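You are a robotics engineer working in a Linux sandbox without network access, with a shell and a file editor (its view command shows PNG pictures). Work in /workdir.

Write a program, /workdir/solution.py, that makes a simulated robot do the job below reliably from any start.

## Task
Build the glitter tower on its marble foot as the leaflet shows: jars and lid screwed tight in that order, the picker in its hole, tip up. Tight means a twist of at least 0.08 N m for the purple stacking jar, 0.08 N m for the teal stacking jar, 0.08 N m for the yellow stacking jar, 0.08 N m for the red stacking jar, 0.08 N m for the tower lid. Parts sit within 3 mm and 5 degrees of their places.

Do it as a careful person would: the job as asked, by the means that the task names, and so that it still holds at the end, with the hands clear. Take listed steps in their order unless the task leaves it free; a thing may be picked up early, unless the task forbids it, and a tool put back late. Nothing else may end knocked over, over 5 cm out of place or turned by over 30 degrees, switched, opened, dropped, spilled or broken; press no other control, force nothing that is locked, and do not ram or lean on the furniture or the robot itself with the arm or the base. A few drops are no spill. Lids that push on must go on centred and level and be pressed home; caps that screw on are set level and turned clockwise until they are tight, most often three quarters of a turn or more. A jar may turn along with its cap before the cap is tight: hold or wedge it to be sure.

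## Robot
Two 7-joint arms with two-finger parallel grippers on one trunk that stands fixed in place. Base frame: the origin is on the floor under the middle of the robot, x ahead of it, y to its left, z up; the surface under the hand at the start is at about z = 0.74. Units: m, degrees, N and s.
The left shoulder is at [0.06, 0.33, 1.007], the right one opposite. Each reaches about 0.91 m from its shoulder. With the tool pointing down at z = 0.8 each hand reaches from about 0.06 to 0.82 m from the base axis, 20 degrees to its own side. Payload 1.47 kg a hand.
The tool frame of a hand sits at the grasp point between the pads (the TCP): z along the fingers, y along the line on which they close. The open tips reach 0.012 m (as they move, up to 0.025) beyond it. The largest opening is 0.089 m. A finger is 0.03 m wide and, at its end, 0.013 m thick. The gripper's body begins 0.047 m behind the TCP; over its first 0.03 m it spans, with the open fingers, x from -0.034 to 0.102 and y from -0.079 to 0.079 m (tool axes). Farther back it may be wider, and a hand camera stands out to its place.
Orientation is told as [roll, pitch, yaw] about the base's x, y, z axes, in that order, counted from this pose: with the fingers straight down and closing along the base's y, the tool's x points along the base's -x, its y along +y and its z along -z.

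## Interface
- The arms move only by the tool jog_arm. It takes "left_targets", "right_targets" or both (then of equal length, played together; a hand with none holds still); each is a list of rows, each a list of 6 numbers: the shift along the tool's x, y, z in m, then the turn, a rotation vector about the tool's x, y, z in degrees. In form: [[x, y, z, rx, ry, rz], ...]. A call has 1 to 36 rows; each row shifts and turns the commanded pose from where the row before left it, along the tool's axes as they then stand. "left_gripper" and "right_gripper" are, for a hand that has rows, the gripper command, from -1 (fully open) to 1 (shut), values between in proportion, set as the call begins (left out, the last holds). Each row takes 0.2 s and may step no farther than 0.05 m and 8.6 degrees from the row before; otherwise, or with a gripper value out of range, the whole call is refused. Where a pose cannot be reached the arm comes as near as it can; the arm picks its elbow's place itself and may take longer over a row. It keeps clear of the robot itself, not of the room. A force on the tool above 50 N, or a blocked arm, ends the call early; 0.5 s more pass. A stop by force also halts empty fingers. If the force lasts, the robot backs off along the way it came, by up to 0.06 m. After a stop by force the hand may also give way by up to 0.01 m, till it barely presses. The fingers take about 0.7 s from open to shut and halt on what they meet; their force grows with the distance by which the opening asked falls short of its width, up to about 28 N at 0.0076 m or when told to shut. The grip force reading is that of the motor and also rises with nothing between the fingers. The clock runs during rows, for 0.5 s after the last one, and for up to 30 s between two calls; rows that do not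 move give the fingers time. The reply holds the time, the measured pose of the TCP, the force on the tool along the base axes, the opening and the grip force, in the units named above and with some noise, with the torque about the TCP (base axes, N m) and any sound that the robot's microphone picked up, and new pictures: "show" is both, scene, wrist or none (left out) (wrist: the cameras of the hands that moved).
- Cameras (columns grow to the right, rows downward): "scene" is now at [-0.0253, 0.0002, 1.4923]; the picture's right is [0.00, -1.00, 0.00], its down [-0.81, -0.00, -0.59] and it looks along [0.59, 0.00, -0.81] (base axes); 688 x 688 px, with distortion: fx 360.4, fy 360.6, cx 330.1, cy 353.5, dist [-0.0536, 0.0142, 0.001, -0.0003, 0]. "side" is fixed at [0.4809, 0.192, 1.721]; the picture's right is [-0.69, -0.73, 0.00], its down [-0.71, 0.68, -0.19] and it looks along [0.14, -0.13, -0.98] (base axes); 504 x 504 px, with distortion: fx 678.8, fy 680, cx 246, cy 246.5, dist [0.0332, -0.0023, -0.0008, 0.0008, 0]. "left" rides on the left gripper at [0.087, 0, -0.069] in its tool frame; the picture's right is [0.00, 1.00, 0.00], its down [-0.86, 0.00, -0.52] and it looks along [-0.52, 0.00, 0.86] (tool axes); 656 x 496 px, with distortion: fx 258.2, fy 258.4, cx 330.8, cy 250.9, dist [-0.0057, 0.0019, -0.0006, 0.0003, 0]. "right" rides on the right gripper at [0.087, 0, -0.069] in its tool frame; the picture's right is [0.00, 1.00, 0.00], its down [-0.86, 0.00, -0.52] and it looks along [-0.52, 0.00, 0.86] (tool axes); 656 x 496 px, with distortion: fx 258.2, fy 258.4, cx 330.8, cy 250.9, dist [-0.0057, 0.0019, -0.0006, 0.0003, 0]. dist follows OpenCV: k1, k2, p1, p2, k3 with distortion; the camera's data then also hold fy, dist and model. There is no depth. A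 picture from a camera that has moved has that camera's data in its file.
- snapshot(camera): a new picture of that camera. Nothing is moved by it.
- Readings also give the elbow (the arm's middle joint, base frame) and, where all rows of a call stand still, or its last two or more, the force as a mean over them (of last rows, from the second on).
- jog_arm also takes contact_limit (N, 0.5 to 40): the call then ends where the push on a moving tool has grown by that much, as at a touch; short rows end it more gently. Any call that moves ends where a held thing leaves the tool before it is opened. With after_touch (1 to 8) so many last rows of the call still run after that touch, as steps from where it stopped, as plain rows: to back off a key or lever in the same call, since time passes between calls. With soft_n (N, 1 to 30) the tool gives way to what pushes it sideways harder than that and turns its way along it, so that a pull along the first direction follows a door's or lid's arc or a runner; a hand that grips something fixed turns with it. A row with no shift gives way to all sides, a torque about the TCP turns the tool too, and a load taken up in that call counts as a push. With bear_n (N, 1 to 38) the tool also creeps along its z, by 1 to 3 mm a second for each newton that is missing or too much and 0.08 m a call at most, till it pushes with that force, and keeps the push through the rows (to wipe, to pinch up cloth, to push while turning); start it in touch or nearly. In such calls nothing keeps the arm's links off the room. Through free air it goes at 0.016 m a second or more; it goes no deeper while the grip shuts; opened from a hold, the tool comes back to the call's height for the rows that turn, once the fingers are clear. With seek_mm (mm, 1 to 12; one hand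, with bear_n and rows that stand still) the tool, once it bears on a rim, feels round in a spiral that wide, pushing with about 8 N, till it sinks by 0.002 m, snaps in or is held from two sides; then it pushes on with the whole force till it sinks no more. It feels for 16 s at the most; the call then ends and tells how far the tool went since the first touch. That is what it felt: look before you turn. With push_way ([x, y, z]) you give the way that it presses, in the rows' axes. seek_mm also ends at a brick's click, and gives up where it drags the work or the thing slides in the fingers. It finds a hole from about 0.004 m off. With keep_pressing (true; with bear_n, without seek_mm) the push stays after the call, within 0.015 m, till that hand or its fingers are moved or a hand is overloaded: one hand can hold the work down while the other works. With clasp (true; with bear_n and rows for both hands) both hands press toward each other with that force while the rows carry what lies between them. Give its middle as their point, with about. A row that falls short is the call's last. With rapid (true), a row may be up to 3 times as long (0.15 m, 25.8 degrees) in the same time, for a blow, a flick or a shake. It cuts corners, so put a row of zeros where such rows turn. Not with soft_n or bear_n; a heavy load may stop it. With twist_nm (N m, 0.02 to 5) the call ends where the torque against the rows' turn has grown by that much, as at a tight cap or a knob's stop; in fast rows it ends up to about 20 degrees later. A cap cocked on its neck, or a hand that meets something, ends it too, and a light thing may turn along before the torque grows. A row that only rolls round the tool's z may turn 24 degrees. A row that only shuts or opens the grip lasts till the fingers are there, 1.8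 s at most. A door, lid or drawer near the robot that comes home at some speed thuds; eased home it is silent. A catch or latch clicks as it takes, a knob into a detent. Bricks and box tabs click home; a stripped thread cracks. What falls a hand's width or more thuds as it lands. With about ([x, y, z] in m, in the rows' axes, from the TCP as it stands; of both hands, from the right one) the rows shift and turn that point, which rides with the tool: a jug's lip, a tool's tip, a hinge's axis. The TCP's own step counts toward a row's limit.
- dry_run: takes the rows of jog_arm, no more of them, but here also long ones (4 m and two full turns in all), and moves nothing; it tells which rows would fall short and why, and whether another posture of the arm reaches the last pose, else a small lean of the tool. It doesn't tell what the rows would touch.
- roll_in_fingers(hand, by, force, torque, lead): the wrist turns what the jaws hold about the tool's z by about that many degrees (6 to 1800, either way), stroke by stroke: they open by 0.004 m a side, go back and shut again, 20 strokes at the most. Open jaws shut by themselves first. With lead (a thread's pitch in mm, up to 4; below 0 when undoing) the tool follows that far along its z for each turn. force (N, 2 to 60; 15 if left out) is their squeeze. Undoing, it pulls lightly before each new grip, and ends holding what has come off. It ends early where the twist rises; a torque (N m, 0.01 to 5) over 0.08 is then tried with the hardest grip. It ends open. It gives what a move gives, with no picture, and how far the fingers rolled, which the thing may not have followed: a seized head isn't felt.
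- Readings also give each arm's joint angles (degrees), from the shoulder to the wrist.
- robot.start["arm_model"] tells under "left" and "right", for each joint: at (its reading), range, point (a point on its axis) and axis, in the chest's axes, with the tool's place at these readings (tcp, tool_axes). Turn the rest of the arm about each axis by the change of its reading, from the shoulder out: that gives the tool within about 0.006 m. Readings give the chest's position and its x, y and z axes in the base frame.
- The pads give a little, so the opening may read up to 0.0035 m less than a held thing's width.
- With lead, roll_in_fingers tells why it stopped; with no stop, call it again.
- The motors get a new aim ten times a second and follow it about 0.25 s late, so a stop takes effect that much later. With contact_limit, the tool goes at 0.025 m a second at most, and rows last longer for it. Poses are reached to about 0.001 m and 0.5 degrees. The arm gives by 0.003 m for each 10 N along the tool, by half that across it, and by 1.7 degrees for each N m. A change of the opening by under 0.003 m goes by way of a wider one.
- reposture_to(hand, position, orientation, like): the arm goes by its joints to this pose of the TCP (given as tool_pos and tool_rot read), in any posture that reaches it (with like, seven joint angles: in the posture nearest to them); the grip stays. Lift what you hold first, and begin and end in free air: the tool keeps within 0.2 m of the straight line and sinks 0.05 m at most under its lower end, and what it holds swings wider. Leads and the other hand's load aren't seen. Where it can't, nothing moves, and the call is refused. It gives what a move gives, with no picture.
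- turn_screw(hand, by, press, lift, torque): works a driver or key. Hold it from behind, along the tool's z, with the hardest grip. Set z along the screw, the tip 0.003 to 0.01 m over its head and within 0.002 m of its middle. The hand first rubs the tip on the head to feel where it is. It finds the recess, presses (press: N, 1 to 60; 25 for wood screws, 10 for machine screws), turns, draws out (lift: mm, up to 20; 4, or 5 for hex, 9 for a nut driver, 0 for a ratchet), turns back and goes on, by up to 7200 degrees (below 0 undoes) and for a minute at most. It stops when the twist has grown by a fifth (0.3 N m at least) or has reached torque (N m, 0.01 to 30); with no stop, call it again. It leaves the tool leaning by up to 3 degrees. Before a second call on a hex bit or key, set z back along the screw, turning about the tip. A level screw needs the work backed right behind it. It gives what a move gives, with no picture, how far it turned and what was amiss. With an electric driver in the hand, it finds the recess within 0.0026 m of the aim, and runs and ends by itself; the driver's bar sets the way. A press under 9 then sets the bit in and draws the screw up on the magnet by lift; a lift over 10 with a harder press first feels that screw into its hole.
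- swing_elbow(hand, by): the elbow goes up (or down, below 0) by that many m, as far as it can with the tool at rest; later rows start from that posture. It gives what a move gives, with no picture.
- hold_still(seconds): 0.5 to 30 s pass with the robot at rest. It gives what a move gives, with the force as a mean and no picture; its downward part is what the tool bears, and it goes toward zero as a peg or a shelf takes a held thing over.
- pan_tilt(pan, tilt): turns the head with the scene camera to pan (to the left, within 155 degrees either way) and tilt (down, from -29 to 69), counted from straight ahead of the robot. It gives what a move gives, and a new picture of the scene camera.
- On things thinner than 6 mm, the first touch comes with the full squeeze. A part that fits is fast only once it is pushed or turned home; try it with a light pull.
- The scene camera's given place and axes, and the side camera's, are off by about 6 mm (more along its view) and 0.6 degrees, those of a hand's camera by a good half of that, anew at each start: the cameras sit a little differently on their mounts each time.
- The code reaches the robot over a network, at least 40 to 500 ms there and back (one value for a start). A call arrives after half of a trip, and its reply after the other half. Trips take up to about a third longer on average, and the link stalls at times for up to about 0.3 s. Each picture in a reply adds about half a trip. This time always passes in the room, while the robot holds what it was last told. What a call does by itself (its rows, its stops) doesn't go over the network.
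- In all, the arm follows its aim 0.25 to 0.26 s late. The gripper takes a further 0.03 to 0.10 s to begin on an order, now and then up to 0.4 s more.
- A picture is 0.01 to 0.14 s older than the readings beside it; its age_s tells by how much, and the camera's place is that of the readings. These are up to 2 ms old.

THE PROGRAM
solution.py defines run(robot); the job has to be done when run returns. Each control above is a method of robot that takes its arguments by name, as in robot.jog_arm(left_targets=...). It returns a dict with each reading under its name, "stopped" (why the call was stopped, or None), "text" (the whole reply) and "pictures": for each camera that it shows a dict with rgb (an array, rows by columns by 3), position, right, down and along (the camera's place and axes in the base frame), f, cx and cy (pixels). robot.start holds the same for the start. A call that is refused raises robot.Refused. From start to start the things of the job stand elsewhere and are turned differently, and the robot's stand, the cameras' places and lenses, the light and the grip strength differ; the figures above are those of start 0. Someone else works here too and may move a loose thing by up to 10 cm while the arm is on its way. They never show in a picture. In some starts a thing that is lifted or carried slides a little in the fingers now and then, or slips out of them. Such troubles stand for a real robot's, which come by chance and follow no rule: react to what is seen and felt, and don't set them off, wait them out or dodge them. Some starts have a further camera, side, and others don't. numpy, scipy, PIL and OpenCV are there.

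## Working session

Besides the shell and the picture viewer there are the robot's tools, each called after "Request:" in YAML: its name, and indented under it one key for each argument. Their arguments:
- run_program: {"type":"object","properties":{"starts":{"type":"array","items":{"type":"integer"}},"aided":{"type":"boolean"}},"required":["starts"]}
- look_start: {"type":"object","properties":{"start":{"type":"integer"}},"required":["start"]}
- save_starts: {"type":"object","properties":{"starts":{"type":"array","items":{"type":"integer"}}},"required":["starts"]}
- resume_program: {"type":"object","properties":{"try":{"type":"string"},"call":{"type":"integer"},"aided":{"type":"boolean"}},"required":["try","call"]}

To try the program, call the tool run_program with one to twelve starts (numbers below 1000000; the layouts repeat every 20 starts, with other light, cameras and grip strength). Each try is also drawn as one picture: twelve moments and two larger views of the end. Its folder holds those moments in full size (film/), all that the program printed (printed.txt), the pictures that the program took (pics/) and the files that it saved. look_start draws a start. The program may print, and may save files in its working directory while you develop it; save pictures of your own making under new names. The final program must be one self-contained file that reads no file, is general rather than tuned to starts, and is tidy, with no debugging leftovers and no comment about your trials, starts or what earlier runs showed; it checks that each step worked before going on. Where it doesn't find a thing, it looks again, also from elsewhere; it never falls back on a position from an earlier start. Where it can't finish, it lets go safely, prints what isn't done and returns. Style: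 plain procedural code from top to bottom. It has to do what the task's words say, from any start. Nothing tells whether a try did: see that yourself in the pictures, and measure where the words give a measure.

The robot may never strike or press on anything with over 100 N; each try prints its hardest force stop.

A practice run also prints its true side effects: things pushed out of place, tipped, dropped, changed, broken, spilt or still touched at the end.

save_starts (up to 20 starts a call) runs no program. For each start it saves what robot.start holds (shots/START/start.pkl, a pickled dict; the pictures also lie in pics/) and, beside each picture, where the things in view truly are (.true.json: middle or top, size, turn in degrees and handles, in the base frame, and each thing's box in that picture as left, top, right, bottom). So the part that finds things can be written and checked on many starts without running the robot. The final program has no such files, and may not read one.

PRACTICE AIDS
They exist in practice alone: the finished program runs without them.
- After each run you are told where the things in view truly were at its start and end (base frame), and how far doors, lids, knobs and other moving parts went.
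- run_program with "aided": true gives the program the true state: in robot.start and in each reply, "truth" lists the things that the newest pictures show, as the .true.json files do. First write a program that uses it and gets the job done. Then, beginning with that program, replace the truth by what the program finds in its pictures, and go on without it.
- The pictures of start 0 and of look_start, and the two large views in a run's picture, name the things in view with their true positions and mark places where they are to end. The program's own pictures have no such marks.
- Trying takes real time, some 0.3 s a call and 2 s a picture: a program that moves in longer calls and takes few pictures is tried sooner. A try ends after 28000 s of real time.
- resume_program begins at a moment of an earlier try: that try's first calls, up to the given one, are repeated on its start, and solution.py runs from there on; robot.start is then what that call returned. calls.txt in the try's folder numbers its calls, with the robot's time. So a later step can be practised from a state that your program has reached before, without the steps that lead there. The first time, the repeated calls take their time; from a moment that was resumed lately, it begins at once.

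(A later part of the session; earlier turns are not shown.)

View /workdir/v/a.png

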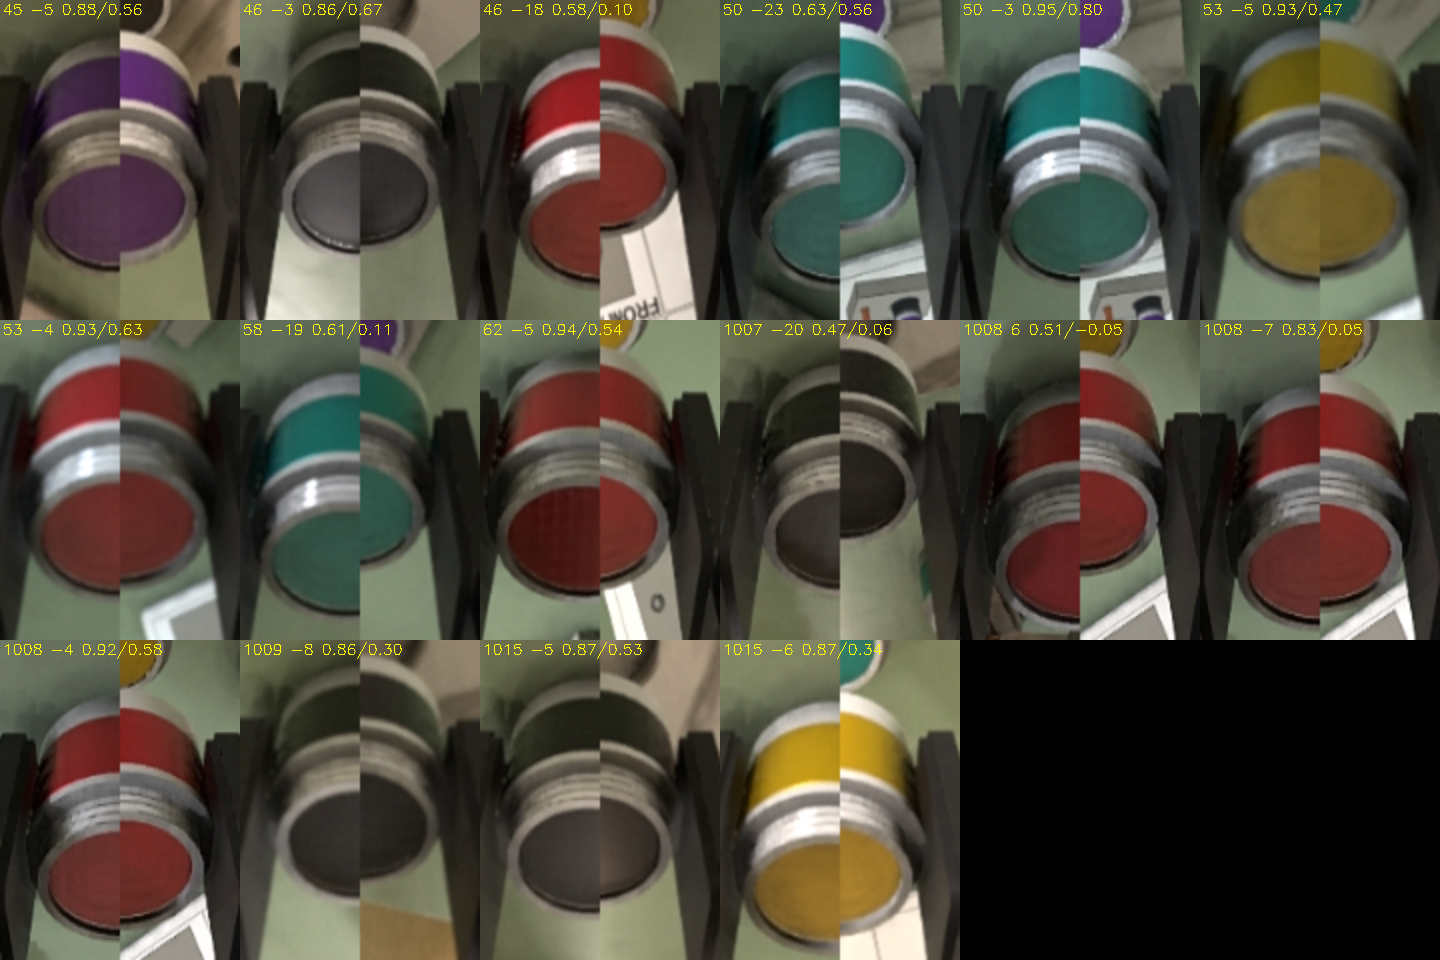

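```bash
cd /workdir; ls; wc -l dev/main.py; cat dev/build.sh; sed -n 1,400p dev/main.py
```

```text
__pycache__
dev
pics
runs
shots
solution.py
start0
v
1431 dev/main.py
#!/bin/sh
cd /workdir && cat dev/main.py dev/debug.py $1 > solution.py && python3 -m py_compile solution.py
"""Build the glitter tower: black jar into the foot's socket, four jars and the lid screwed on, picker tip up in its hole.

Poses are [x, y, z, roll, pitch, yaw] in the base frame (m, degrees). A part's place is [x, y, angle in radians].
"""
from itertools import combinations, product

import cv2
import numpy as np
from scipy import ndimage
from scipy.optimize import least_squares
from scipy.spatial.transform import Rotation

# ---------------------------------------------------------------- the things of the job
TABLE = 0.74
AREA = (0.2, 1.1, -0.5, 0.6)
SEARCH_SPOTS = [(0.55, 0.08), (0.68, 0.28), (0.5, -0.12), (0.68, 0.05), (0.45, 0.3)]
STACK = ["black", "purple", "teal", "yellow", "red", "lid"]
RADIUS, GLITTER_RADIUS, JAR_HEIGHT, LID_HEIGHT, NECK = 0.020, 0.014, 0.032, 0.014, 0.0058
FOOT_HALF, FOOT_TOP, SOCKET_FLOOR = np.array([0.06, 0.04]), TABLE + 0.022, TABLE + 0.013
SOCKET_X, SOCKET_RADIUS, HOLE_X, HOLE_RADIUS = -0.020, 0.0205, 0.042, 0.005
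SHAFT, PICKER_RADIUS = 0.088, 0.0045
PICKER_HEIGHTS = (TABLE + PICKER_RADIUS + 0.014, TABLE + PICKER_RADIUS)  # on its rest, on the table
THREAD_TURN, THREAD_DEPTH = 530, 0.0046
TIGHT = 0.11  # N m, with a margin over the 0.08 that is asked
# rings of the surface: radius, height above the middle, normal (outward, upward), width, 1 where it has the part's colour
JAR_RINGS = np.array([[5, -12, 0, -1, 10, 0], [13, -13, 0, -1, 6, 0], [18, -16, 0, -1, 4, 0], [20, -14, 1, 0, 4, 0], [20, -10, 1, 0, 4, 0],
                      [20, -5.5, 1, 0, 5, 1], [20, 0, 1, 0, 5.5, 1], [20, 5, 1, 0, 5, 1], [20, 9, 1, 0, 2.5, 0], [17, 13, 1, 0, 6, 0],
                      [15.5, 16, 0, 1, 3, 0], [10.5, 15, 0, 1, 7, 1], [4, 15, 0, 1, 7, 1]])
LID_RINGS = np.array([[6, -7, 0, -1, 12, 1], [16, -7, 0, -1, 8, 1], [20, -5, 1, 0, 4.5, 1], [20, 0, 1, 0, 5, 1], [20, 5, 1, 0, 4.5, 1],
                      [16, 7, 0, 1, 8, 1], [6, 7, 0, 1, 12, 1]])
# hue and its tolerance (degrees), least and greatest saturation
HUES = {"purple": (58, 24, 0.35, 9), "teal": (182, 24, 0.3, 9), "yellow": (-81, 14, 0.5, 9),
        "red": (3, 14, 0.6, 9), "lid": (19, 20, 0.2, 0.7), "picker": (-38, 31, 0.28, 9)}

# ---------------------------------------------------------------- the robot
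SHOULDER = {"left": np.array([0.06, 0.33, 1.007]), "right": np.array([0.06, -0.33, 1.007])}
SIDE = {"left": 1, "right": -1}
FULL_OPENING, JAR_OPENING, PICKER_OPENING = 0.089, 0.058, 0.03
PITCH_RANGE = (-30, 60)  # beyond it the hand's camera or the wrist would touch the table
CARRY_HEIGHT = TABLE + 0.08  # a held part just clears the loose ones
STROKE_START = 135  # the last joint's angle where a clockwise stroke begins
PARK = {"left": [0.25, 0.45, 1.08, 0, 0, 200], "right": [0.22, -0.45, 1.08, 0, 0, -200]}
STILL = [[0.0] * 6]
PROBES = np.array([[0, 0], [1, 0], [-1, 0], [0, 1], [0, -1], [2, 0], [-2, 0]])

robot = None
state = {}       # the newest readings
parts = {}       # name -> place, of the foot and of all that still lies loose
built = []       # what stands on the foot, from the bottom up
aims = {}        # hand -> its commanded pose, and how unsure that is
mounts = {}      # camera -> correction of its given place and axes
fumbles = []     # poses at which a grip has failed
table_rgb = {}   # camera -> the table's colour as that camera shows it
maps = {}        # "table": where bare table has been seen; "top": the whole table top; "room": distance to anything unknown


class Stuck(Exception):
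    """A step failed in every way that was tried."""


# ---------------------------------------------------------------- small geometry
def unit(angle):
    return np.stack([np.cos(angle), np.sin(angle)], -1)


def lift(xy, z):
    xy = np.asarray(xy, float)
    return np.concatenate([xy, np.broadcast_to(z, xy.shape[:-1])[..., None]], -1)


def wrap(degrees):
    return (degrees + 180) % 360 - 180


def ramp(value, zero, one):
    return np.clip((value - zero) / (one - zero), 0, 1)


def gap(a, b):
    return float(np.hypot(a[0] - b[0], a[1] - b[1]))


def grid(area, step):
    return np.stack(np.meshgrid(np.arange(area[0], area[1], step), np.arange(area[2], area[3], step), indexing="ij"), -1)


def turned(points, angle):
    return points @ np.array([[np.cos(angle), np.sin(angle)], [-np.sin(angle), np.cos(angle)]])


def box_distance(points, half):
    beyond = np.abs(points) - half
    return np.linalg.norm(np.maximum(beyond, 0), axis=-1) + np.minimum(beyond.max(-1), 0)


def on_foot(x):
    return parts["foot"][:2] + x * unit(parts["foot"][2])


def seat(level):
    return SOCKET_FLOOR + level * (JAR_HEIGHT - NECK)


def height(name):
    return LID_HEIGHT if name == "lid" else JAR_HEIGHT


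def extent(name, cosine):
    """How far a jar or the lid reaches from its middle in a direction with this cosine to its axis."""
    return height(name) / 2 * np.abs(cosine) + RADIUS * np.sqrt(np.maximum(1 - cosine ** 2, 0))


def circle_about(axes, circle):
    """For each of the unit vectors, a unit circle's points in the plane across it."""
    side = np.cross(axes, [0.6, 0.7, 0.1])
    side /= np.linalg.norm(side, axis=1, keepdims=True)
    return circle @ np.stack([side, np.cross(axes, side)], 1)


def face_radius(name):
    return {"lid": RADIUS - 0.001, "bottom": RADIUS}.get(name, GLITTER_RADIUS)


def tower_top(count):
    return seat(count - 1) + height(STACK[count - 1]) if count else FOOT_TOP


CIRCLE = unit(np.arange(48) * np.pi / 24)
FOOT_NORMALS = np.repeat([[1.0, 0], [-1, 0], [0, 1], [0, -1]], 24, axis=0)
FOOT_EDGE = FOOT_HALF * (FOOT_NORMALS + np.tile(np.linspace(-0.9, 0.9, 24), 4)[:, None] * FOOT_NORMALS[:, ::-1])


def foot_outline(place, growth, z):
    return lift(place[:2] + turned(FOOT_EDGE + growth * FOOT_NORMALS, place[2])[None], z)


# ---------------------------------------------------------------- pictures
def camera_frame(view):
    fix = mounts.get(view["camera"], np.zeros(6))
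    return view["place"] + view["axes"] @ fix[:3], view["axes"] @ Rotation.from_rotvec(fix[3:]).as_matrix()


def sample(view, image, points, outside=0.0):
    """The image's values where the view shows a two-dimensional array of points."""
    place, axes = camera_frame(view)
    local = (points - place) @ axes
    depth = np.maximum(local[..., 2], 1e-3)
    x, y = local[..., 0] / depth, local[..., 1] / depth
    r2 = x * x + y * y
    k1, k2, p1, p2, k3 = view["dist"]
    gain = 1 + r2 * (k1 + r2 * (k2 + r2 * k3))
    u = view["f"] * (x * gain + 2 * p1 * x * y + p2 * (r2 + 2 * x * x)) + view["cx"] - 0.5
    v = view["fy"] * (y * gain + 2 * p2 * x * y + p1 * (r2 + 2 * y * y)) + view["cy"] - 0.5
    u, v = (np.where(r2 < 3, w, -9).astype(np.float32) for w in (u, v))
    return cv2.remap(image, u, v, cv2.INTER_LINEAR, borderValue=(outside,) * 3)


def make_view(camera, picture):
    """A picture with its camera data and its colours, counted from the table's green so that light and cast drop out."""
    rgb = np.asarray(picture["rgb"], np.float32)
    if camera != "scene":
        rgb = rgb[:int(0.85 * len(rgb))]  # the gripper's body fills the rest
    view = {"camera": camera, "place": np.array(picture["position"], float),
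            "axes": np.array([picture["right"], picture["down"], picture["along"]], float).T,
            "f": picture["f"], "fy": picture.get("fy", picture["f"]), "cx": picture["cx"], "cy": picture["cy"],
            "dist": picture.get("dist", [0] * 5)}
    smooth = cv2.GaussianBlur(rgb, (0, 0), 0.8) + 4
    if camera not in table_rgb:
        seen = sample(view, smooth, lift(grid((0.42, 0.75, -0.12, 0.25), 0.004), TABLE)).reshape(-1, 3)
        seen = seen[seen.min(1) > 30]
        tint = np.log(seen[:, [0, 2]] / seen[:, [1]])
        votes = cv2.GaussianBlur(np.histogram2d(*tint.T, 60, [[-0.6, 0.6]] * 2)[0], (0, 0), 1)
        peak = np.array(np.unravel_index(votes.argmax(), votes.shape)) * 0.02 - 0.59
        table_rgb[camera] = np.median(seen[np.linalg.norm(tint - peak, axis=1) < 0.06], axis=0)
    log = np.log(smooth / table_rgb[camera])
    red, blue, light = log[..., 0] - log[..., 1], log[..., 2] - log[..., 1], log.mean(2)
    view["colour"] = np.dstack([red, blue, light])
    view["hue"], view["saturation"] = np.degrees(np.arctan2(blue - 0.15, red - 0.12)), np.hypot(red - 0.12, blue - 0.15)
    view["green"] = ramp(red, 0.11, 0.05) * ramp(np.hypot(red, 0.6 * blue), 0.16, 0.10) * ramp(light, -1.2, -0.9)
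    view["white"] = ((rgb + 4) / table_rgb[camera] * np.float32([0.887, 1, 0.861])).min(2)
    return view


def look(camera):
    state.update(robot.snapshot(camera=camera))
    return make_view(camera, state["pictures"][camera])


def colour_mask(view, name, shiny=False):
    """How well each pixel has a part's colour. Where it may shine, black is allowed to look grey."""
    light, saturation = view["colour"][..., 2], view["saturation"]
    if name == "black":
        return ramp(saturation, 0.35, 0.2) * np.maximum(ramp(light, -0.45, -0.75), shiny * ramp(saturation, 0.16, 0.1))
    if name in ("foot", "bottom"):
        return ramp(light, -1.0, -0.7) * ramp(saturation, 0.25, 0.15) * (1 - view["green"])
    hue, tolerance, low, high = HUES[name]
    return (ramp(np.abs(wrap(view["hue"] - hue)), 1.2 * tolerance, 0.8 * tolerance)
            * ramp(saturation, 0.8 * low, 1.2 * low) * ramp(saturation, 1.1 * high, 0.9 * high))


def unlike(view, points, weights):
    """How far each pixel's colour is from the colour at these points."""
    own = np.median(sample(view, view["colour"], points).reshape(-1, 3), axis=0)
    return np.tanh(np.linalg.norm((view["colour"] - own) * np.float32(weights), axis=2))


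def fit_outline(view, field, points, normals, top, bottom, place, window):
    """Shift, turn and grow an upright prism's outline onto the edges where the field rises outward.

    Gives the place, the growth and the share of the outline that lies on an edge.
    """
    place, growth = np.array(place, float), 0.0
    eye = camera_frame(view)[0]
    pixel = np.linalg.norm(eye - lift(place[:2], top)) / view["f"]
    for span in np.maximum([window, window / 2, 0, 0], 2.5 * pixel):
        arm, out = turned(points, place[2]), turned(normals, place[2])
        at = place[:2] + arm + growth * out
        z = np.where(((eye[:2] - at) * out).sum(1) > 0, bottom, top)
        steps = np.arange(-span - pixel, span + pixel, pixel / 4)
        profile = sample(view, field, lift(at[:, None] + steps[:, None] * out[:, None], z[:, None]), np.nan)
        slope = np.nan_to_num(cv2.Sobel(cv2.GaussianBlur(profile, (0, 1), 2.0), cv2.CV_32F, 1, 0, ksize=1))
        best = slope[:, 2:-2].argmax(1) + 2
        before, peak, after = (slope[np.arange(len(at)), best + k] for k in (-1, 0, 1))
        found = steps[best] + np.clip(0.5 * (before - after) / np.minimum(before - 2 * peak + after, -1e-9), -1, 1) * pixel / 4
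        sharp = (peak > max(0.3 * np.percentile(peak, 70), 0.004)) & (best > 2) & (best < len(steps) - 3)
        design = np.column_stack([out, arm[:, 0] * out[:, 1] - arm[:, 1] * out[:, 0], np.ones(len(at))])
        change = np.zeros(4)
        for scale in np.geomspace(span, 0.5 * pixel, 6):
            weight = sharp / (1 + ((found - design @ change) / scale) ** 2) ** 2
            change = np.linalg.solve(design.T @ (design * weight[:, None]) + np.diag([1e-3, 1e-3, 1e-6, 1]),
                                     design.T @ (weight * found) - [0, 0, 0, growth])
        place, growth = place + change[:3], growth + change[3]
    return place, growth, np.mean(sharp & (np.abs(found - design @ change) < max(0.7 * pixel, 0.0005)))


def hollow(view, xy, z):
    """Whether the lid's face at this height is its underside, where a dark recess lies within the rim."""
    recess, rim = sample(view, view["colour"], lift(xy[:2] + CIRCLE * np.array([0.0135, 0.018])[:, None, None], z))[..., 2]
    return np.percentile(rim - recess, 60) > 0.35


def fit_round(view, name, xy, base, share=0.7):
    """The place of an upright jar (by its glitter), the lid or an upturned jar's "bottom" near xy, standing at this height; or None."""
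    top, radius = base + height(name) - 0.0005, face_radius(name)
    face = CIRCLE * radius * np.array([0.3, 0.7])[:, None, None]
    if name == "lid":  # its top edge is rounded off, and its bottom edge blends into its shadow
        field, edges = unlike(view, lift(xy[:2] + face, top), (2.5, 2.5, 0)), (top - 0.0015, base - 0.001)
    elif name == "bottom":  # the white goes on down its side
        field, edges = unlike(view, lift(xy[:2] + face, top), (5, 1.5, 0.7)), (top - 0.0005, top - 0.008)
    else:
        field, edges = view["white"], (top, top)
    place, growth, good = fit_outline(view, field, CIRCLE * radius, CIRCLE, *edges, [*xy[:2], 0], 0.004)
    coloured = sample(view, colour_mask(view, name, True), lift(place[:2] + face, top)).mean()
    fits = min(good, coloured) >= share and abs(growth) < 0.0016 and not (name == "lid" and hollow(view, place, top))
    return place if fits else None


def has_slid(before, after):
    """Whether the edges of a held part lie in other rows in a later picture of the hand's camera."""
    column, first, last = round(before["cx"]), round(before["cy"] + 0.07 * before["fy"]), round(before["cy"] + 0.44 * before["fy"])
    strips = (view["colour"][:, column - 17:column + 18].mean(1) * np.float32([3, 1.5, 0.7]) for view in (before, after))
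    old, new = (np.sqrt(np.linalg.norm(np.gradient(strip, axis=0), axis=1)) for strip in strips)
    match = cv2.matchTemplate(new[first - 25:last + 25], old[first:last], cv2.TM_CCOEFF_NORMED)
    return abs(match.argmax() - 25) > 2


def band_kernel(distance, inner, outer):
    kernel = ((distance >= inner) & (distance <= outer)).astype(np.float32)
    return kernel / kernel.sum()


def find_round(view, name, base=TABLE, expected=None):
    """The place of an upright jar or lid that stands at this height, where it is expected or else anywhere; or None."""
    place = None if expected is None else fit_round(view, name, expected, base, 0.6)
    if place is not None:
        return place
    cells = grid(AREA, 0.002)
    mask = sample(view, colour_mask(view, name), lift(cells, base + height(name)))
    distance = np.linalg.norm(grid((-0.026, 0.027) * 2, 0.002), axis=-1) - face_radius(name)
    score = cv2.filter2D(mask, -1, band_kernel(distance, -1, -0.002) - 0.8 * band_kernel(distance, 0.001, 0.004))
    peaks = np.argwhere((score == cv2.dilate(score, np.ones((9, 9)))) & (score > 0.4))
    for peak in sorted(map(tuple, peaks), key=lambda p: -score[p])[:5]:
        place = fit_round(view, name, cells[peak], base)
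        # The leaflet's drawings have no table around them.
        if place is not None and (base > TABLE or sample(view, view["green"], lift(place[:2] + CIRCLE[None] * 0.03, TABLE)).mean() > 0.45):
            return place
    return None


def fit_foot(view, place, window=0.004):
    """The foot's place near a guess, from its outline against the table, or None."""
    field = unlike(view, lift(place[:2] + turned(grid((0.008, 0.055, -0.034, 0.035), 0.004), place[2]), FOOT_TOP), (5, 1.5, 0))
    place, growth, good = fit_outline(view, field, FOOT_EDGE, FOOT_NORMALS, FOOT_TOP, TABLE, place, window)
    if good < 0.4 or abs(growth) > 0.003 or sample(view, view["green"], foot_outline(place, -0.004, FOOT_TOP)).mean() > 0.16:
        return None
    # The sides that face the camera fade into their shadows; the others end sharply.
    far = ((turned(camera_frame(view)[0][:2] - place[:2], -place[2]) - FOOT_EDGE) * FOOT_NORMALS).sum(1) < -0.005
    return fit_outline(view, field, FOOT_EDGE[far], FOOT_NORMALS[far], FOOT_TOP, FOOT_TOP, place, 0.003)[0]


def find_foot(view):
    cells, mask = grid(AREA, 0.004), colour_mask(view, "foot")
    green = np.maximum(*(sample(view, view["green"], lift(cells, z)) for z in (TABLE, FOOT_TOP)))
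    marble = sample(view, mask, lift(cells, FOOT_TOP)) * (1 - green)
    guesses = []
    for angle in np.radians(np.arange(0, 180, 9)):
        distance = box_distance(turned(grid((-0.092, 0.093) * 2, 0.004), -angle), FOOT_HALF)
        score = cv2.filter2D(marble, -1, band_kernel(distance, -0.018, -0.002)) * cv2.filter2D(green, -1, band_kernel(distance, 0.002, 0.018))
        guesses.append((score.max(), *cells[np.unravel_index(score.argmax(), score.shape)], angle))
    score, *guess = max(guesses)
    place = fit_foot(view, np.array(guess), 0.009) if score > 0.25 else None
    # On the leaflet's paper the pale colour goes on beyond the outline.
    if place is None or np.minimum(*(sample(view, mask, foot_outline(place, 0.01, z)) for z in (TABLE, FOOT_TOP))).mean() > 0.24:
        return None
    agreement = np.cos(place[2] - parts["foot"][2]) if "foot" in parts else 0
    if abs(agreement) > 0.8:
        return place + [0, 0, np.pi * (agreement < 0)]
    # The dark hole tells the two ends apart; the socket's edge lies where it would be at the other end.
    darkness = []
    for end in (1, -1):
        rings = place[:2] + end * HOLE_X * unit(place[2]) + CIRCLE * np.array([0.002, 0.009])[:, None, None]
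        hole, around = sample(view, view["colour"], lift(rings, FOOT_TOP))[..., 2]
        darkness.append(np.percentile(around, 25) - np.median(hole))
    return place + [0, 0, np.pi * np.argmax(darkness)] if max(darkness) > 0.25 and np.ptp(darkness) > 0.2 else None


def find_socket(view):
    """The socket's middle, from the lower edge of its bevel if that shows, else from the foot's place."""
    z, guess = FOOT_TOP - 0.0015, on_foot(SOCKET_X)
    place, growth, good = fit_outline(view, np.exp(view["colour"][..., 2]), SOCKET_RADIUS * CIRCLE, CIRCLE, z, z, [*guess, 0], 0.004)
    return place[:2] if good > 0.45 and abs(growth) < 0.001 else guess


def find_hole(view):
    """The small hole, which lies at a known distance from the tower's axis, or None."""
    axis, light = on_foot(SOCKET_X), np.ascontiguousarray(view["colour"][..., 2])
    guesses = axis + (HOLE_X - SOCKET_X) * unit(parts["foot"][2] + np.radians(np.arange(-60, 61, 1.5)))
    inside, around = (sample(view, light, lift(guesses[:, None] + radius * CIRCLE, FOOT_TOP)) for radius in (0.002, 0.009))
    darkness = np.percentile(around, 25, axis=1) - inside.mean(1)
    place, growth, good = fit_outline(view, np.exp(light), HOLE_RADIUS * CIRCLE, CIRCLE, FOOT_TOP, FOOT_TOP, [*guesses[darkness.argmax()], 0], 0.003)
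    fits = darkness.max() > 0.3 and good > 0.6 and abs(growth) < 0.0015 and abs(gap(place, axis) - (HOLE_X - SOCKET_X)) < 0.003
    return place[:2] if fits else None


def find_picker(view, z):
    """The place of a picker that lies level at this height, off the foot: its butt, the direction to its tip and the height; or None."""
    cells, mask = grid(AREA, 0.001), colour_mask(view, "picker")
    _, labels, stats, _ = cv2.connectedComponentsWithStats((sample(view, mask, lift(cells, z)) > 0.5).astype(np.uint8))
    steps, from_butt = np.arange(-100, 100) * 0.001, np.arange(-14, 104) * 0.001
    on_table, on_shaft = from_butt < 0, (from_butt >= 0) & (from_butt < SHAFT)
    for label in np.flatnonzero((stats[:, cv2.CC_STAT_AREA] > 300) & (stats[:, cv2.CC_STAT_AREA] < 2400)):
        points = cells[labels == label]
        middle = points.mean(0)
        _, spread, (along, across) = np.linalg.svd(points - middle, full_matrices=False)
        if (spread[0] < 3.5 * spread[1] or sample(view, view["green"], lift(middle + CIRCLE[None] * 0.05, z)).mean() < 0.5
                or built and part_distance("foot", parts["foot"], points).min() < -0.002):
            continue
        # Along the line there must be table, then the orange shaft, then the pale tip.
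        fits = []
        for way in (along, -along):
            strip = lift(middle + steps[:, None] * way + np.linspace(-0.003, 0.003, 5)[:, None, None] * across, z)
            orange, green = sample(view, mask, strip).max(0), sample(view, view["green"], strip, 0.5)[2]
            misses = (np.correlate(1 - orange, on_shaft) + np.correlate(orange, ~on_shaft)
                      + 0.5 * (np.correlate(1 - green, on_table) + np.correlate(green, ~on_table)))
            fits.append((misses.min(), *(middle + (steps[misses.argmin()] - from_butt[0]) * way), np.arctan2(way[1], way[0]), z))
        best, other = sorted(fits)
        if best[0] < min(18, other[0] - 5):
            return np.array(best[1:])
    return None


def find(view, name, picker_height=PICKER_HEIGHTS[0]):
    """A part's place in a view, or None. A sighting far from where the part is known to be doesn't count."""
    if name in STACK:
        place = find_round(view, name, TABLE, parts.get(name))
    elif name == "foot":
        place = find_foot(view)
    else:
        place = find_picker(view, parts[name][3] if name in parts else picker_height)
    return None if place is None or name in parts and gap(place, parts[name]) > 0.14 else place


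def band_mask(view, name):
    """Where a view shows small patches of a part's colour, also as pale as it looks at a grazing angle."""
    mask = colour_mask(view, name)
    if name in STACK[1:-1]:
        hue, tolerance, low, _ = HUES[name]
        mask = ramp(np.abs(wrap(view["hue"] - hue)), 1.7 * tolerance, 1.2 * tolerance) * ramp(view["saturation"], 0.17, 0.5 * low + 0.05)
    mask = mask * (1 - view["green"])
    _, labels, stats, _ = cv2.connectedComponentsWithStats((mask > 0.3).astype(np.uint8))
    return mask * (stats[labels, cv2.CC_STAT_AREA] < 4000)


def behind_tower(view, points):
    """Whether the tower hides each of the points in a view."""
    rays, axis = camera_frame(view)[0] - points, on_foot(SOCKET_X)
    share = np.clip(((axis - points[..., :2]) * rays[..., :2]).sum(-1) / ((rays[..., :2] ** 2).sum(-1) + 1e-9), 0, 1)
    nearest = points + share[..., None] * rays
    return (np.linalg.norm(nearest[..., :2] - axis, axis=-1) < RADIUS + 0.002) & (nearest[..., 2] < tower_top(len(built)) + 0.02)
```

```bash
cd /workdir; sed -n 400,760p dev/main.py
```

```text
def likely_spots(views, name):
    """Where the views show a part's colour on something that is on the table and is no other part; the likeliest first."""
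    cells = lift(MAP, TABLE + RADIUS)
    solid = np.min([sample(view, 1 - view["green"], cells, 1.0) for view in views], axis=0) * cv2.erode(maps["top"], np.ones((5, 5)))
    solid *= maps["room"] > -0.025
    for other in set(parts) & set(STACK):
        solid *= part_distance(other, parts[other], MAP) > 0.01
    if built:
        solid *= ~np.all([behind_tower(view, cells) for view in views], axis=0)
    seen = np.median([cv2.GaussianBlur(sample(view, band_mask(view, name), cells), (0, 0), 3) for view in views], axis=0)
    seen *= cv2.GaussianBlur(solid, (0, 0), 2)
    peaks = np.argwhere((seen == cv2.dilate(seen, np.ones((9, 9)))) & (seen > 0.002))
    return [cells[peak] for peak in sorted(map(tuple, peaks), key=lambda peak: -seen[peak])]


def fit_fallen(views, masks, name, guess):
    """How well the views show a jar or the lid lying in any way near a point; its middle; and the direction to its top."""
    radius, above, outward, upward, width, coloured = np.repeat(LID_RINGS if name == "lid" else JAR_RINGS, 16, axis=0).T
    around = np.tile(CIRCLE[::3], (len(radius) // 16, 1))
    fields = [np.dstack([mask, 1 - np.maximum(mask, view["green"])]).astype(np.float32) for view, mask in zip(views, masks)]
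    random, middles, axes = np.random.default_rng(0), np.array([guess]), np.zeros((1, 3))
    for spread in np.geomspace(1, 0.04, 12):
        parents = random.integers(len(middles), size=600)
        middles, axes = middles[parents] + random.normal(0, 0.012 * spread, (600, 3)), axes[parents] + random.normal(0, 0.8 * spread, (600, 3))
        axes *= random.choice([-1, 1], (600, 1)) / np.linalg.norm(axes, axis=1, keepdims=True)
        over_foot = part_distance("foot", parts["foot"], middles[:, :2]) < 0.01
        middles[:, 2] = np.maximum(middles[:, 2] * over_foot, TABLE - 0.0005 + extent(name, axes[:, 2]))
        radial = circle_about(axes, around)
        points = middles[:, None] + 0.001 * (radius[:, None] * radial + above[:, None] * axes[:, None])
        normals = outward[:, None] * radial + upward[:, None] * axes[:, None]
        scores = []
        for view, field in zip(views, fields):
            rays = camera_frame(view)[0] - middles
            rays /= np.linalg.norm(rays, axis=1, keepdims=True)
            weights = np.maximum(np.einsum("nkj,nj->nk", normals, rays), 0) ** 2 * radius * width
            seen = sample(view, field, points)
            colour = (weights * seen[..., 0]) @ coloured / (weights @ coloured + 60)
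            white = ((weights * seen[..., 1]) @ (1 - coloured) + 1) / (weights @ (1 - coloured) + 1)
            beside = circle_about(rays, CIRCLE[::3])
            halo = middles[:, None] + beside * (0.002 + extent(name, np.einsum("nkj,nj->nk", beside, axes)))[..., None]
            scores.append((colour + 0.1) * white * (1 - sample(view, field, halo)[..., 0].mean(1)) ** 2)
        buried = ((part_distance("foot", parts["foot"], points[..., :2]) < -0.002) & (points[..., 2] < FOOT_TOP - 0.002)
                  & (np.linalg.norm(points[..., :2] - on_foot(SOCKET_X), axis=-1) > RADIUS + 0.003))
        score = np.sort(scores, axis=0).T @ [0.2, 0.5, 0.3] / (1 + 15 * buried.mean(1))  # it may be hidden in one view
        best = np.argsort(-score)[:25]
        middles, axes = middles[best], axes[best]
    return score[best[0]], middles[0], axes[0]


def find_fallen(views, name):
    """The middle of a jar or the lid that lies in any way on the table, foot or tower, and the direction to its top; or None."""
    bottoms = [place for place in (find_round(view, "bottom") for view in views) if place is not None and name != "lid"]
    for one, other in combinations(bottoms, 2):
        if gap(one, other) < 0.004 and room_at(one[:2]) > 0.015 and all(gap(one, place) > 0.03 for place in parts.values()):
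            return lift(one[:2], TABLE + JAR_HEIGHT / 2), np.array([0, 0, -1.0])
    masks, guesses = [band_mask(view, name) for view in views], likely_spots(views, name)[:5]
    guesses += [lift(on_foot(SOCKET_X), tower_top(len(built)) + 0.01)] if built else []
    score, middle, axis = max((fit_fallen(views, masks, name, guess) for guess in guesses), key=lambda fit: fit[0], default=(0, None, None))
    if score < 0.45:
        return None
    if name == "lid" and abs(axis[2]) > 0.85:
        middle[2] += LID_HEIGHT / 2 - extent(name, axis[2])
        upside_down = sum(hollow(view, middle, middle[2] + LID_HEIGHT / 2) for view in views) >= 2
        axis = np.array([0, 0, -1.0 if upside_down else 1.0])
    return middle, axis


def find_fallen_picker(views, near):
    """The middle of the picker's shaft and the way from there to one end, from the space that has its colour in all views; or None."""
    plane = grid(np.repeat(near[:2], 2) + [-0.16, 0.16, -0.16, 0.16], 0.002)
    cells = np.array([lift(plane, z) for z in np.arange(TABLE - 0.006, TABLE + 0.1, 0.002)])
    flat = cells.reshape(-1, *cells.shape[2:])
    orange = np.array([sample(view, colour_mask(view, "picker"), flat) > 0.4 for view in views])
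    hidden = np.array([behind_tower(view, flat) for view in views])
    seen = (orange | hidden).all(0) & ((orange & ~hidden).sum(0) >= 2)
    possible = (room_at(plane) > -0.015) & (map_at(cv2.erode(maps["top"], np.ones((5, 5))), plane) > 0)
    labels, count = ndimage.label(seen.reshape(cells.shape[:3]) & possible, np.ones((3, 3, 3)))
    sizes = np.bincount(labels.ravel())
    for label in sorted(range(1, count + 1), key=lambda label: -sizes[label])[:3]:
        points = cells[labels == label]
        if len(points) < 200:
            break
        middle = points.mean(0)
        _, spread, directions = np.linalg.svd(points - middle, full_matrices=False)
        half = np.percentile((points - middle) @ directions[0], 95)
        if spread[0] > 2 * spread[1] and half < 0.052:
            return middle, directions[0] * half
    return None


def calibrate(views):
    """Correct each camera's mount so that its sightings of the jars agree with all others; gives whether there were enough."""
    cameras = sorted({view["camera"] for view in views})
    marks, newest, sightings = [], {}, []
    for view in views:
        eye, axes = camera_frame(view)
        for name in STACK[:-1]:
            place = find_round(view, name)
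            if place is None:
                continue
            if name not in newest or gap(place, marks[newest[name]]) > 0.04:
                newest[name] = len(marks)
                marks.append(place[:2])
            ray = (lift(place[:2], TABLE + JAR_HEIGHT - 0.0005) - eye) @ axes
            sightings.append((cameras.index(view["camera"]), newest[name], view["place"], view["axes"], ray[:2] / ray[2]))
    if len(sightings) < 8:
        return False
    camera, mark, places, axes, rays = (np.array(column) for column in zip(*sightings))

    def misses(x):
        fixes, points = x[:6 * len(cameras)].reshape(-1, 6), x[6 * len(cameras):].reshape(-1, 2)
        local = np.einsum("ni,nij->nj", lift(points[mark], TABLE + JAR_HEIGHT - 0.0005) - places, axes) - fixes[camera, :3]
        local = Rotation.from_rotvec(fixes[camera, 3:]).apply(local, inverse=True)
        return np.r_[((local[:, :2] / local[:, 2:] - rays) / 0.0007).ravel(), (fixes / np.repeat([0.006, 0.012], 3)).ravel()]

    solution = least_squares(misses, np.r_[np.zeros(6 * len(cameras)), np.ravel(marks)], loss="soft_l1", x_scale=0.001).x
    mounts.update(zip(cameras, solution[:6 * len(cameras)].reshape(-1, 6)))
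    return True


# ---------------------------------------------------------------- free room
MAP_STEP = 0.005
MAP = grid(AREA, MAP_STEP)


def part_distance(name, place, xy):
    """Distance on the table's plane from points to a part (the picker with its rest)."""
    local = turned(xy - place[:2], -place[2])
    if name == "foot":
        return box_distance(local, FOOT_HALF)
    if name == "picker":
        return box_distance(local - [0.057, 0], [0.058, 0.016])
    return np.linalg.norm(local, axis=-1) - RADIUS


def update_maps(view):
    """Note the bare table in a view. What stands on it or behind it, and is no part of the job, is an obstacle."""
    table = maps.setdefault("table", np.zeros(MAP.shape[:2], np.uint8))
    table |= cv2.morphologyEx((sample(view, view["green"], lift(MAP, TABLE)) > 0.6).astype(np.uint8), cv2.MORPH_OPEN, np.ones((5, 5)))
    known = table.copy()
    for name, place in parts.items():
        known |= part_distance(name, place, MAP) < 0.025
    _, labels, stats, _ = cv2.connectedComponentsWithStats(known)
    outline = cv2.findNonZero((labels == 1 + stats[1:, cv2.CC_STAT_AREA].argmax()).astype(np.uint8))
    behind_robot = np.int32([[[0, -40]], [[MAP.shape[1], -40]]])
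    top, top_and_front = (cv2.fillConvexPoly(np.zeros_like(known), cv2.convexHull(points), 1)
                          for points in (outline, np.vstack([outline, behind_robot])))
    free = cv2.morphologyEx(known | (top_and_front - top), cv2.MORPH_CLOSE, np.ones((5, 5)))
    maps["top"] = top
    maps["room"] = MAP_STEP * (cv2.distanceTransform(free, cv2.DIST_L2, 5) - cv2.distanceTransform(1 - free, cv2.DIST_L2, 5))


def map_at(values, xy):
    cell = np.clip(np.round((xy - MAP[0, 0]) / MAP_STEP).astype(int), 0, np.array(MAP.shape[:2]) - 1)
    return values[cell[..., 0], cell[..., 1]]


def room_at(xy):
    return map_at(maps["room"], xy)


def observe(view):
    """Update all loose parts that a view shows, and give their names."""
    found = {name: find(view, name) for name in ["picker"] + STACK[len(built):] + ([] if built else ["foot"])}
    found = {name: place for name, place in found.items() if place is not None}
    parts.update(found)
    update_maps(view)
    return set(found)


def gripper_points(opening):
    """Points on the fingers, their links, the body, the camera and the wrist, in the tool's frame."""
    half = opening / 2
    boxes = [(0.015, -0.015, half + 0.013, half, 0.024, 0), (0.015, -0.015, half + 0.022, half, 0, -0.02),
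             (0.02, -0.02, half + 0.035, half, -0.02, -0.07), (0.036, -0.036, 0.05, 0, -0.047, -0.15),
             (0.105, 0.036, 0.03, 0, -0.047, -0.1), (0.045, -0.045, 0.045, 0, -0.15, -0.2), (0.05, -0.13, 0.06, 0, -0.2, -0.29)]
    points = np.vstack([np.stack(np.meshgrid(*(np.linspace(a, b, 2 + int((a - b) / 0.015)) for a, b in zip(box[::2], box[1::2]))), -1).reshape(-1, 3)
                        for box in boxes])
    return np.vstack([points, points * [1, -1, 1]])


def clearance(pose, shape, ignore=None, levels=None):
    """The least distance from the gripper at a pose to the parts, a tower of so many levels and all else on the table."""
    points = pose[:3] + shape @ tool_axes(pose).T
    xy, z = points[:, :2], points[:, 2]
    least = np.min(room_at(xy) + 0.4 * np.maximum(z - TABLE - 0.03, 0))  # the leaflet leans back
    solids = [(part_distance(name, place, xy), FOOT_TOP if name in ("foot", "picker") else TABLE + height(name))
              for name, place in parts.items() if name != ignore]
    levels = len(built) if levels is None else levels
    if levels and ignore != "tower":
        solids.append((np.linalg.norm(xy - on_foot(SOCKET_X), axis=1) - RADIUS, tower_top(levels)))
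    for beside, top in solids:
        least = min(least, np.min(np.where((beside > 0) & (z > top), np.hypot(beside, z - top), np.maximum(beside, z - top))))
    return least


# ---------------------------------------------------------------- moving
def tool_axes(pose):
    return Rotation.from_euler("xyz", pose[3:], degrees=True).as_matrix() * [-1, 1, -1]


def tool(hand):
    return np.array([*state[hand + "_tool_pos"], *state[hand + "_tool_rot"]], float)


def at_height(pose, z):
    return np.array([pose[0], pose[1], z, *pose[3:]])


def bearing(hand, xy):
    return np.degrees(np.arctan2(xy[1] - SHOULDER[hand][1], xy[0] - SHOULDER[hand][0]))


def wrist_roll(hand, pose):
    """The last joint's angle at a pose; it is zero with the hand's camera turned away from the shoulder."""
    return wrap(SIDE[hand] * (pose[5] - bearing(hand, pose)) - 175)


def stretch(hand, pose):
    """Distance from shoulder to wrist at a pose; the straight arm spans 0.649 m."""
    local = (SHOULDER[hand] - pose[:3]) @ tool_axes(pose) + [0, 0, 0.247]
    return np.hypot(np.hypot(local[0], local[1]) - 0.076, local[2])


def within_reach(hand, pose):
    pose = np.array(pose, float)
    while stretch(hand, pose) > 0.641:
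        pose[:2] -= 0.002 * unit(np.radians(bearing(hand, pose)))
    return pose


def aim(hand):
    """The commanded pose. The arm comes to rest up to a millimetre from it, so it is reckoned rather than read."""
    return aims[hand][0].copy() if hand in aims else tool(hand)


def miss(hand, goal):
    """How far the tool is from a pose, a degree counting as a millimetre."""
    error = np.array(goal, float) - tool(hand)
    return max(np.linalg.norm(error[:3]), np.linalg.norm(wrap(error[3:])) / 1000)


def jog(hand, rows, opening=None, **options):
    """Play rows, in as many calls as they need; gives why they were stopped, or None."""
    if opening is not None:
        options[hand + "_gripper"] = 1 - 2 * opening / FULL_OPENING
    for first in range(0, len(rows), 36):
        state.update(robot.jog_arm(**{hand + "_targets": rows[first:first + 36]}, **options))
        if state["stopped"]:
            break
    if "bear_n" in options:
        aims.pop(hand, None)
    return state["stopped"]


def yaw_change(hand, goal):
    """The turn to a pose's yaw, the way round that the last joint allows."""
    start = aim(hand)
    joint = state[hand + "_joint angles"][6] - SIDE[hand] * (bearing(hand, goal) - bearing(hand, start))
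    return min(wrap(goal[5] - start[5]) + np.array([-360, 0, 360]), key=lambda turn: abs(joint + SIDE[hand] * turn))


def move(hand, goal, step=0.03, **options):
    """Go straight to a pose, easing in and out; gives why it was stopped, or None."""
    start = aim(hand)
    change = np.array(goal, float) - start
    change[3:] = wrap(change[3:])
    if abs(change[5]) > 20 or gap(start, goal) > 0.05:
        change[5] = yaw_change(hand, goal)
    count = int(max(np.linalg.norm(change[:3]) / step, np.linalg.norm(change[3:]) / 5.2)) + 1
    share = np.linspace(0, 1, count + 1)
    if "contact_limit" not in options:
        share = share * share * (3 - 2 * share)
    poses = start + share[:, None] * change
    rows = [[*map(float, (b[:3] - a[:3]) @ tool_axes(a)), *map(float, Rotation.from_matrix(tool_axes(a).T @ tool_axes(b)).as_rotvec(degrees=True))]
            for a, b in zip(poses, poses[1:])]
    stopped = jog(hand, rows, **options)
    reached, doubt = poses[-1], aims.pop(hand, (None, np.ones(6)))[1]
    if stopped:
        reached = start + change * ((tool(hand) - start)[:3] @ change[:3]) / max(change[:3] @ change[:3], 1e-9)
    if miss(hand, reached) < 0.003:
        # Each reading in free air improves the reckoning; doubt counts in a reading's own variance.
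        error = tool(hand) - reached
        error[3:] = wrap(error[3:])
        doubt = doubt + 0.01 + np.repeat([doubt[3] * np.sum(change[:3] ** 2) / 0.13 ** 2, 0], 3)
        gain = doubt / (doubt + 1) * (not stopped and np.linalg.norm(state[hand + "_contact_force"]) < 2)
        aims[hand] = (reached + gain * error, doubt * (1 - gain))
    return stopped


def roll(hand, degrees):
    """Turn the tool about its own axis, clockwise as seen from behind if above zero; gives why it was stopped, or None."""
    count, (pose, doubt) = int(abs(degrees) / 20) + 1, aims.pop(hand, (tool(hand), np.ones(6)))
    if not jog(hand, [[0, 0, 0, 0, 0, float(degrees) / count]] * count):
        axes = tool_axes(pose) @ Rotation.from_euler("z", degrees, degrees=True).as_matrix()
        aims[hand] = (np.r_[pose[:3], Rotation.from_matrix(axes * [-1, 1, -1]).as_euler("xyz", degrees=True)], doubt)
    return state["stopped"]


def reposture(hand, pose, like=None):
    """Go to a pose by the joints, into the given posture or that with the elbow up."""
    like = like or [-SIDE[hand] * bearing(hand, pose), 15, 0, 110, 0, 65, wrist_roll(hand, pose)]
    aims.pop(hand, None)
    try:
        state.update(robot.reposture_to(hand=hand, position=[float(v) for v in pose[:3]],
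                                        orientation=[float(v) for v in wrap(np.array(pose[3:], float))], like=[float(v) for v in like]))
    except robot.Refused:
        move(hand, pose)


def safe_height():
    return max(0.85, tower_top(len(built)) + (0.11 if built == STACK else 0.055))  # the picker sticks out farther


def rise(hand):
    """Go up till the hand and its load clear all the parts."""
    pose = aim(hand)
    if pose[2] < 0.81 and stretch(hand, at_height(pose, safe_height())) > 0.641 and move(hand, at_height(pose, 0.815)):
        return state["stopped"]
    return move(hand, within_reach(hand, at_height(pose, safe_height()))) if pose[2] < safe_height() - 0.005 else None


def parked(hand):
    return gap(tool(hand), PARK[hand]) < 0.02


def park(hand):
    if not parked(hand):
        rise(hand)
        if tool(hand)[2] < 1.0:
            move(hand, within_reach(hand, at_height(tool(hand), 1.0)))
        reposture(hand, np.array(PARK[hand], float))


def carry(hand, goal):
    """Take a load low over the loose parts toward a pose, as far as there is room; gives why it was stopped, or None."""
    start, end = (within_reach(hand, at_height(pose, CARRY_HEIGHT)) for pose in (aim(hand), goal))
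    path = start + np.linspace(0, 1, 40)[:, None] * np.r_[(end - start)[:5], yaw_change(hand, end)]
    shape = np.vstack([gripper_points(0), gripper_points(2 * RADIUS)])
    rooms = np.array([clearance(pose, shape) for pose in path])
    count = np.argmin(np.r_[rooms > np.clip(rooms[0] - 0.001, 0.004, 0.012), False])
    return move(hand, start) or move(hand, path[count - 1]) if count > 4 else None


def travel(hand, goal, opening=None):
    """Go to a pose over the top of all the parts, with the other arm out of the way; gives why it was stopped, or None."""
    park("right" if hand == "left" else "left")
    goal = within_reach(hand, goal)
    over = within_reach(hand, at_height(goal, max(goal[2], safe_height())))
    if parked(hand):
        reposture(hand, within_reach(hand, at_height(over, 1.02)))
    elif loaded(hand) and built != STACK and tool(hand)[2] < CARRY_HEIGHT - 0.01 and carry(hand, goal):
        return state["stopped"]
    if miss(hand, goal) < 0.02 or miss(hand, at_height(goal, tool(hand)[2])) < 0.005:
        return move(hand, goal, opening=opening)
    if rise(hand):
        return state["stopped"]
    # The last joint turns quickly by itself, so it does most of a long turn beforehand.
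    turn = yaw_change(hand, over) - (bearing(hand, over) - bearing(hand, aim(hand)))
```

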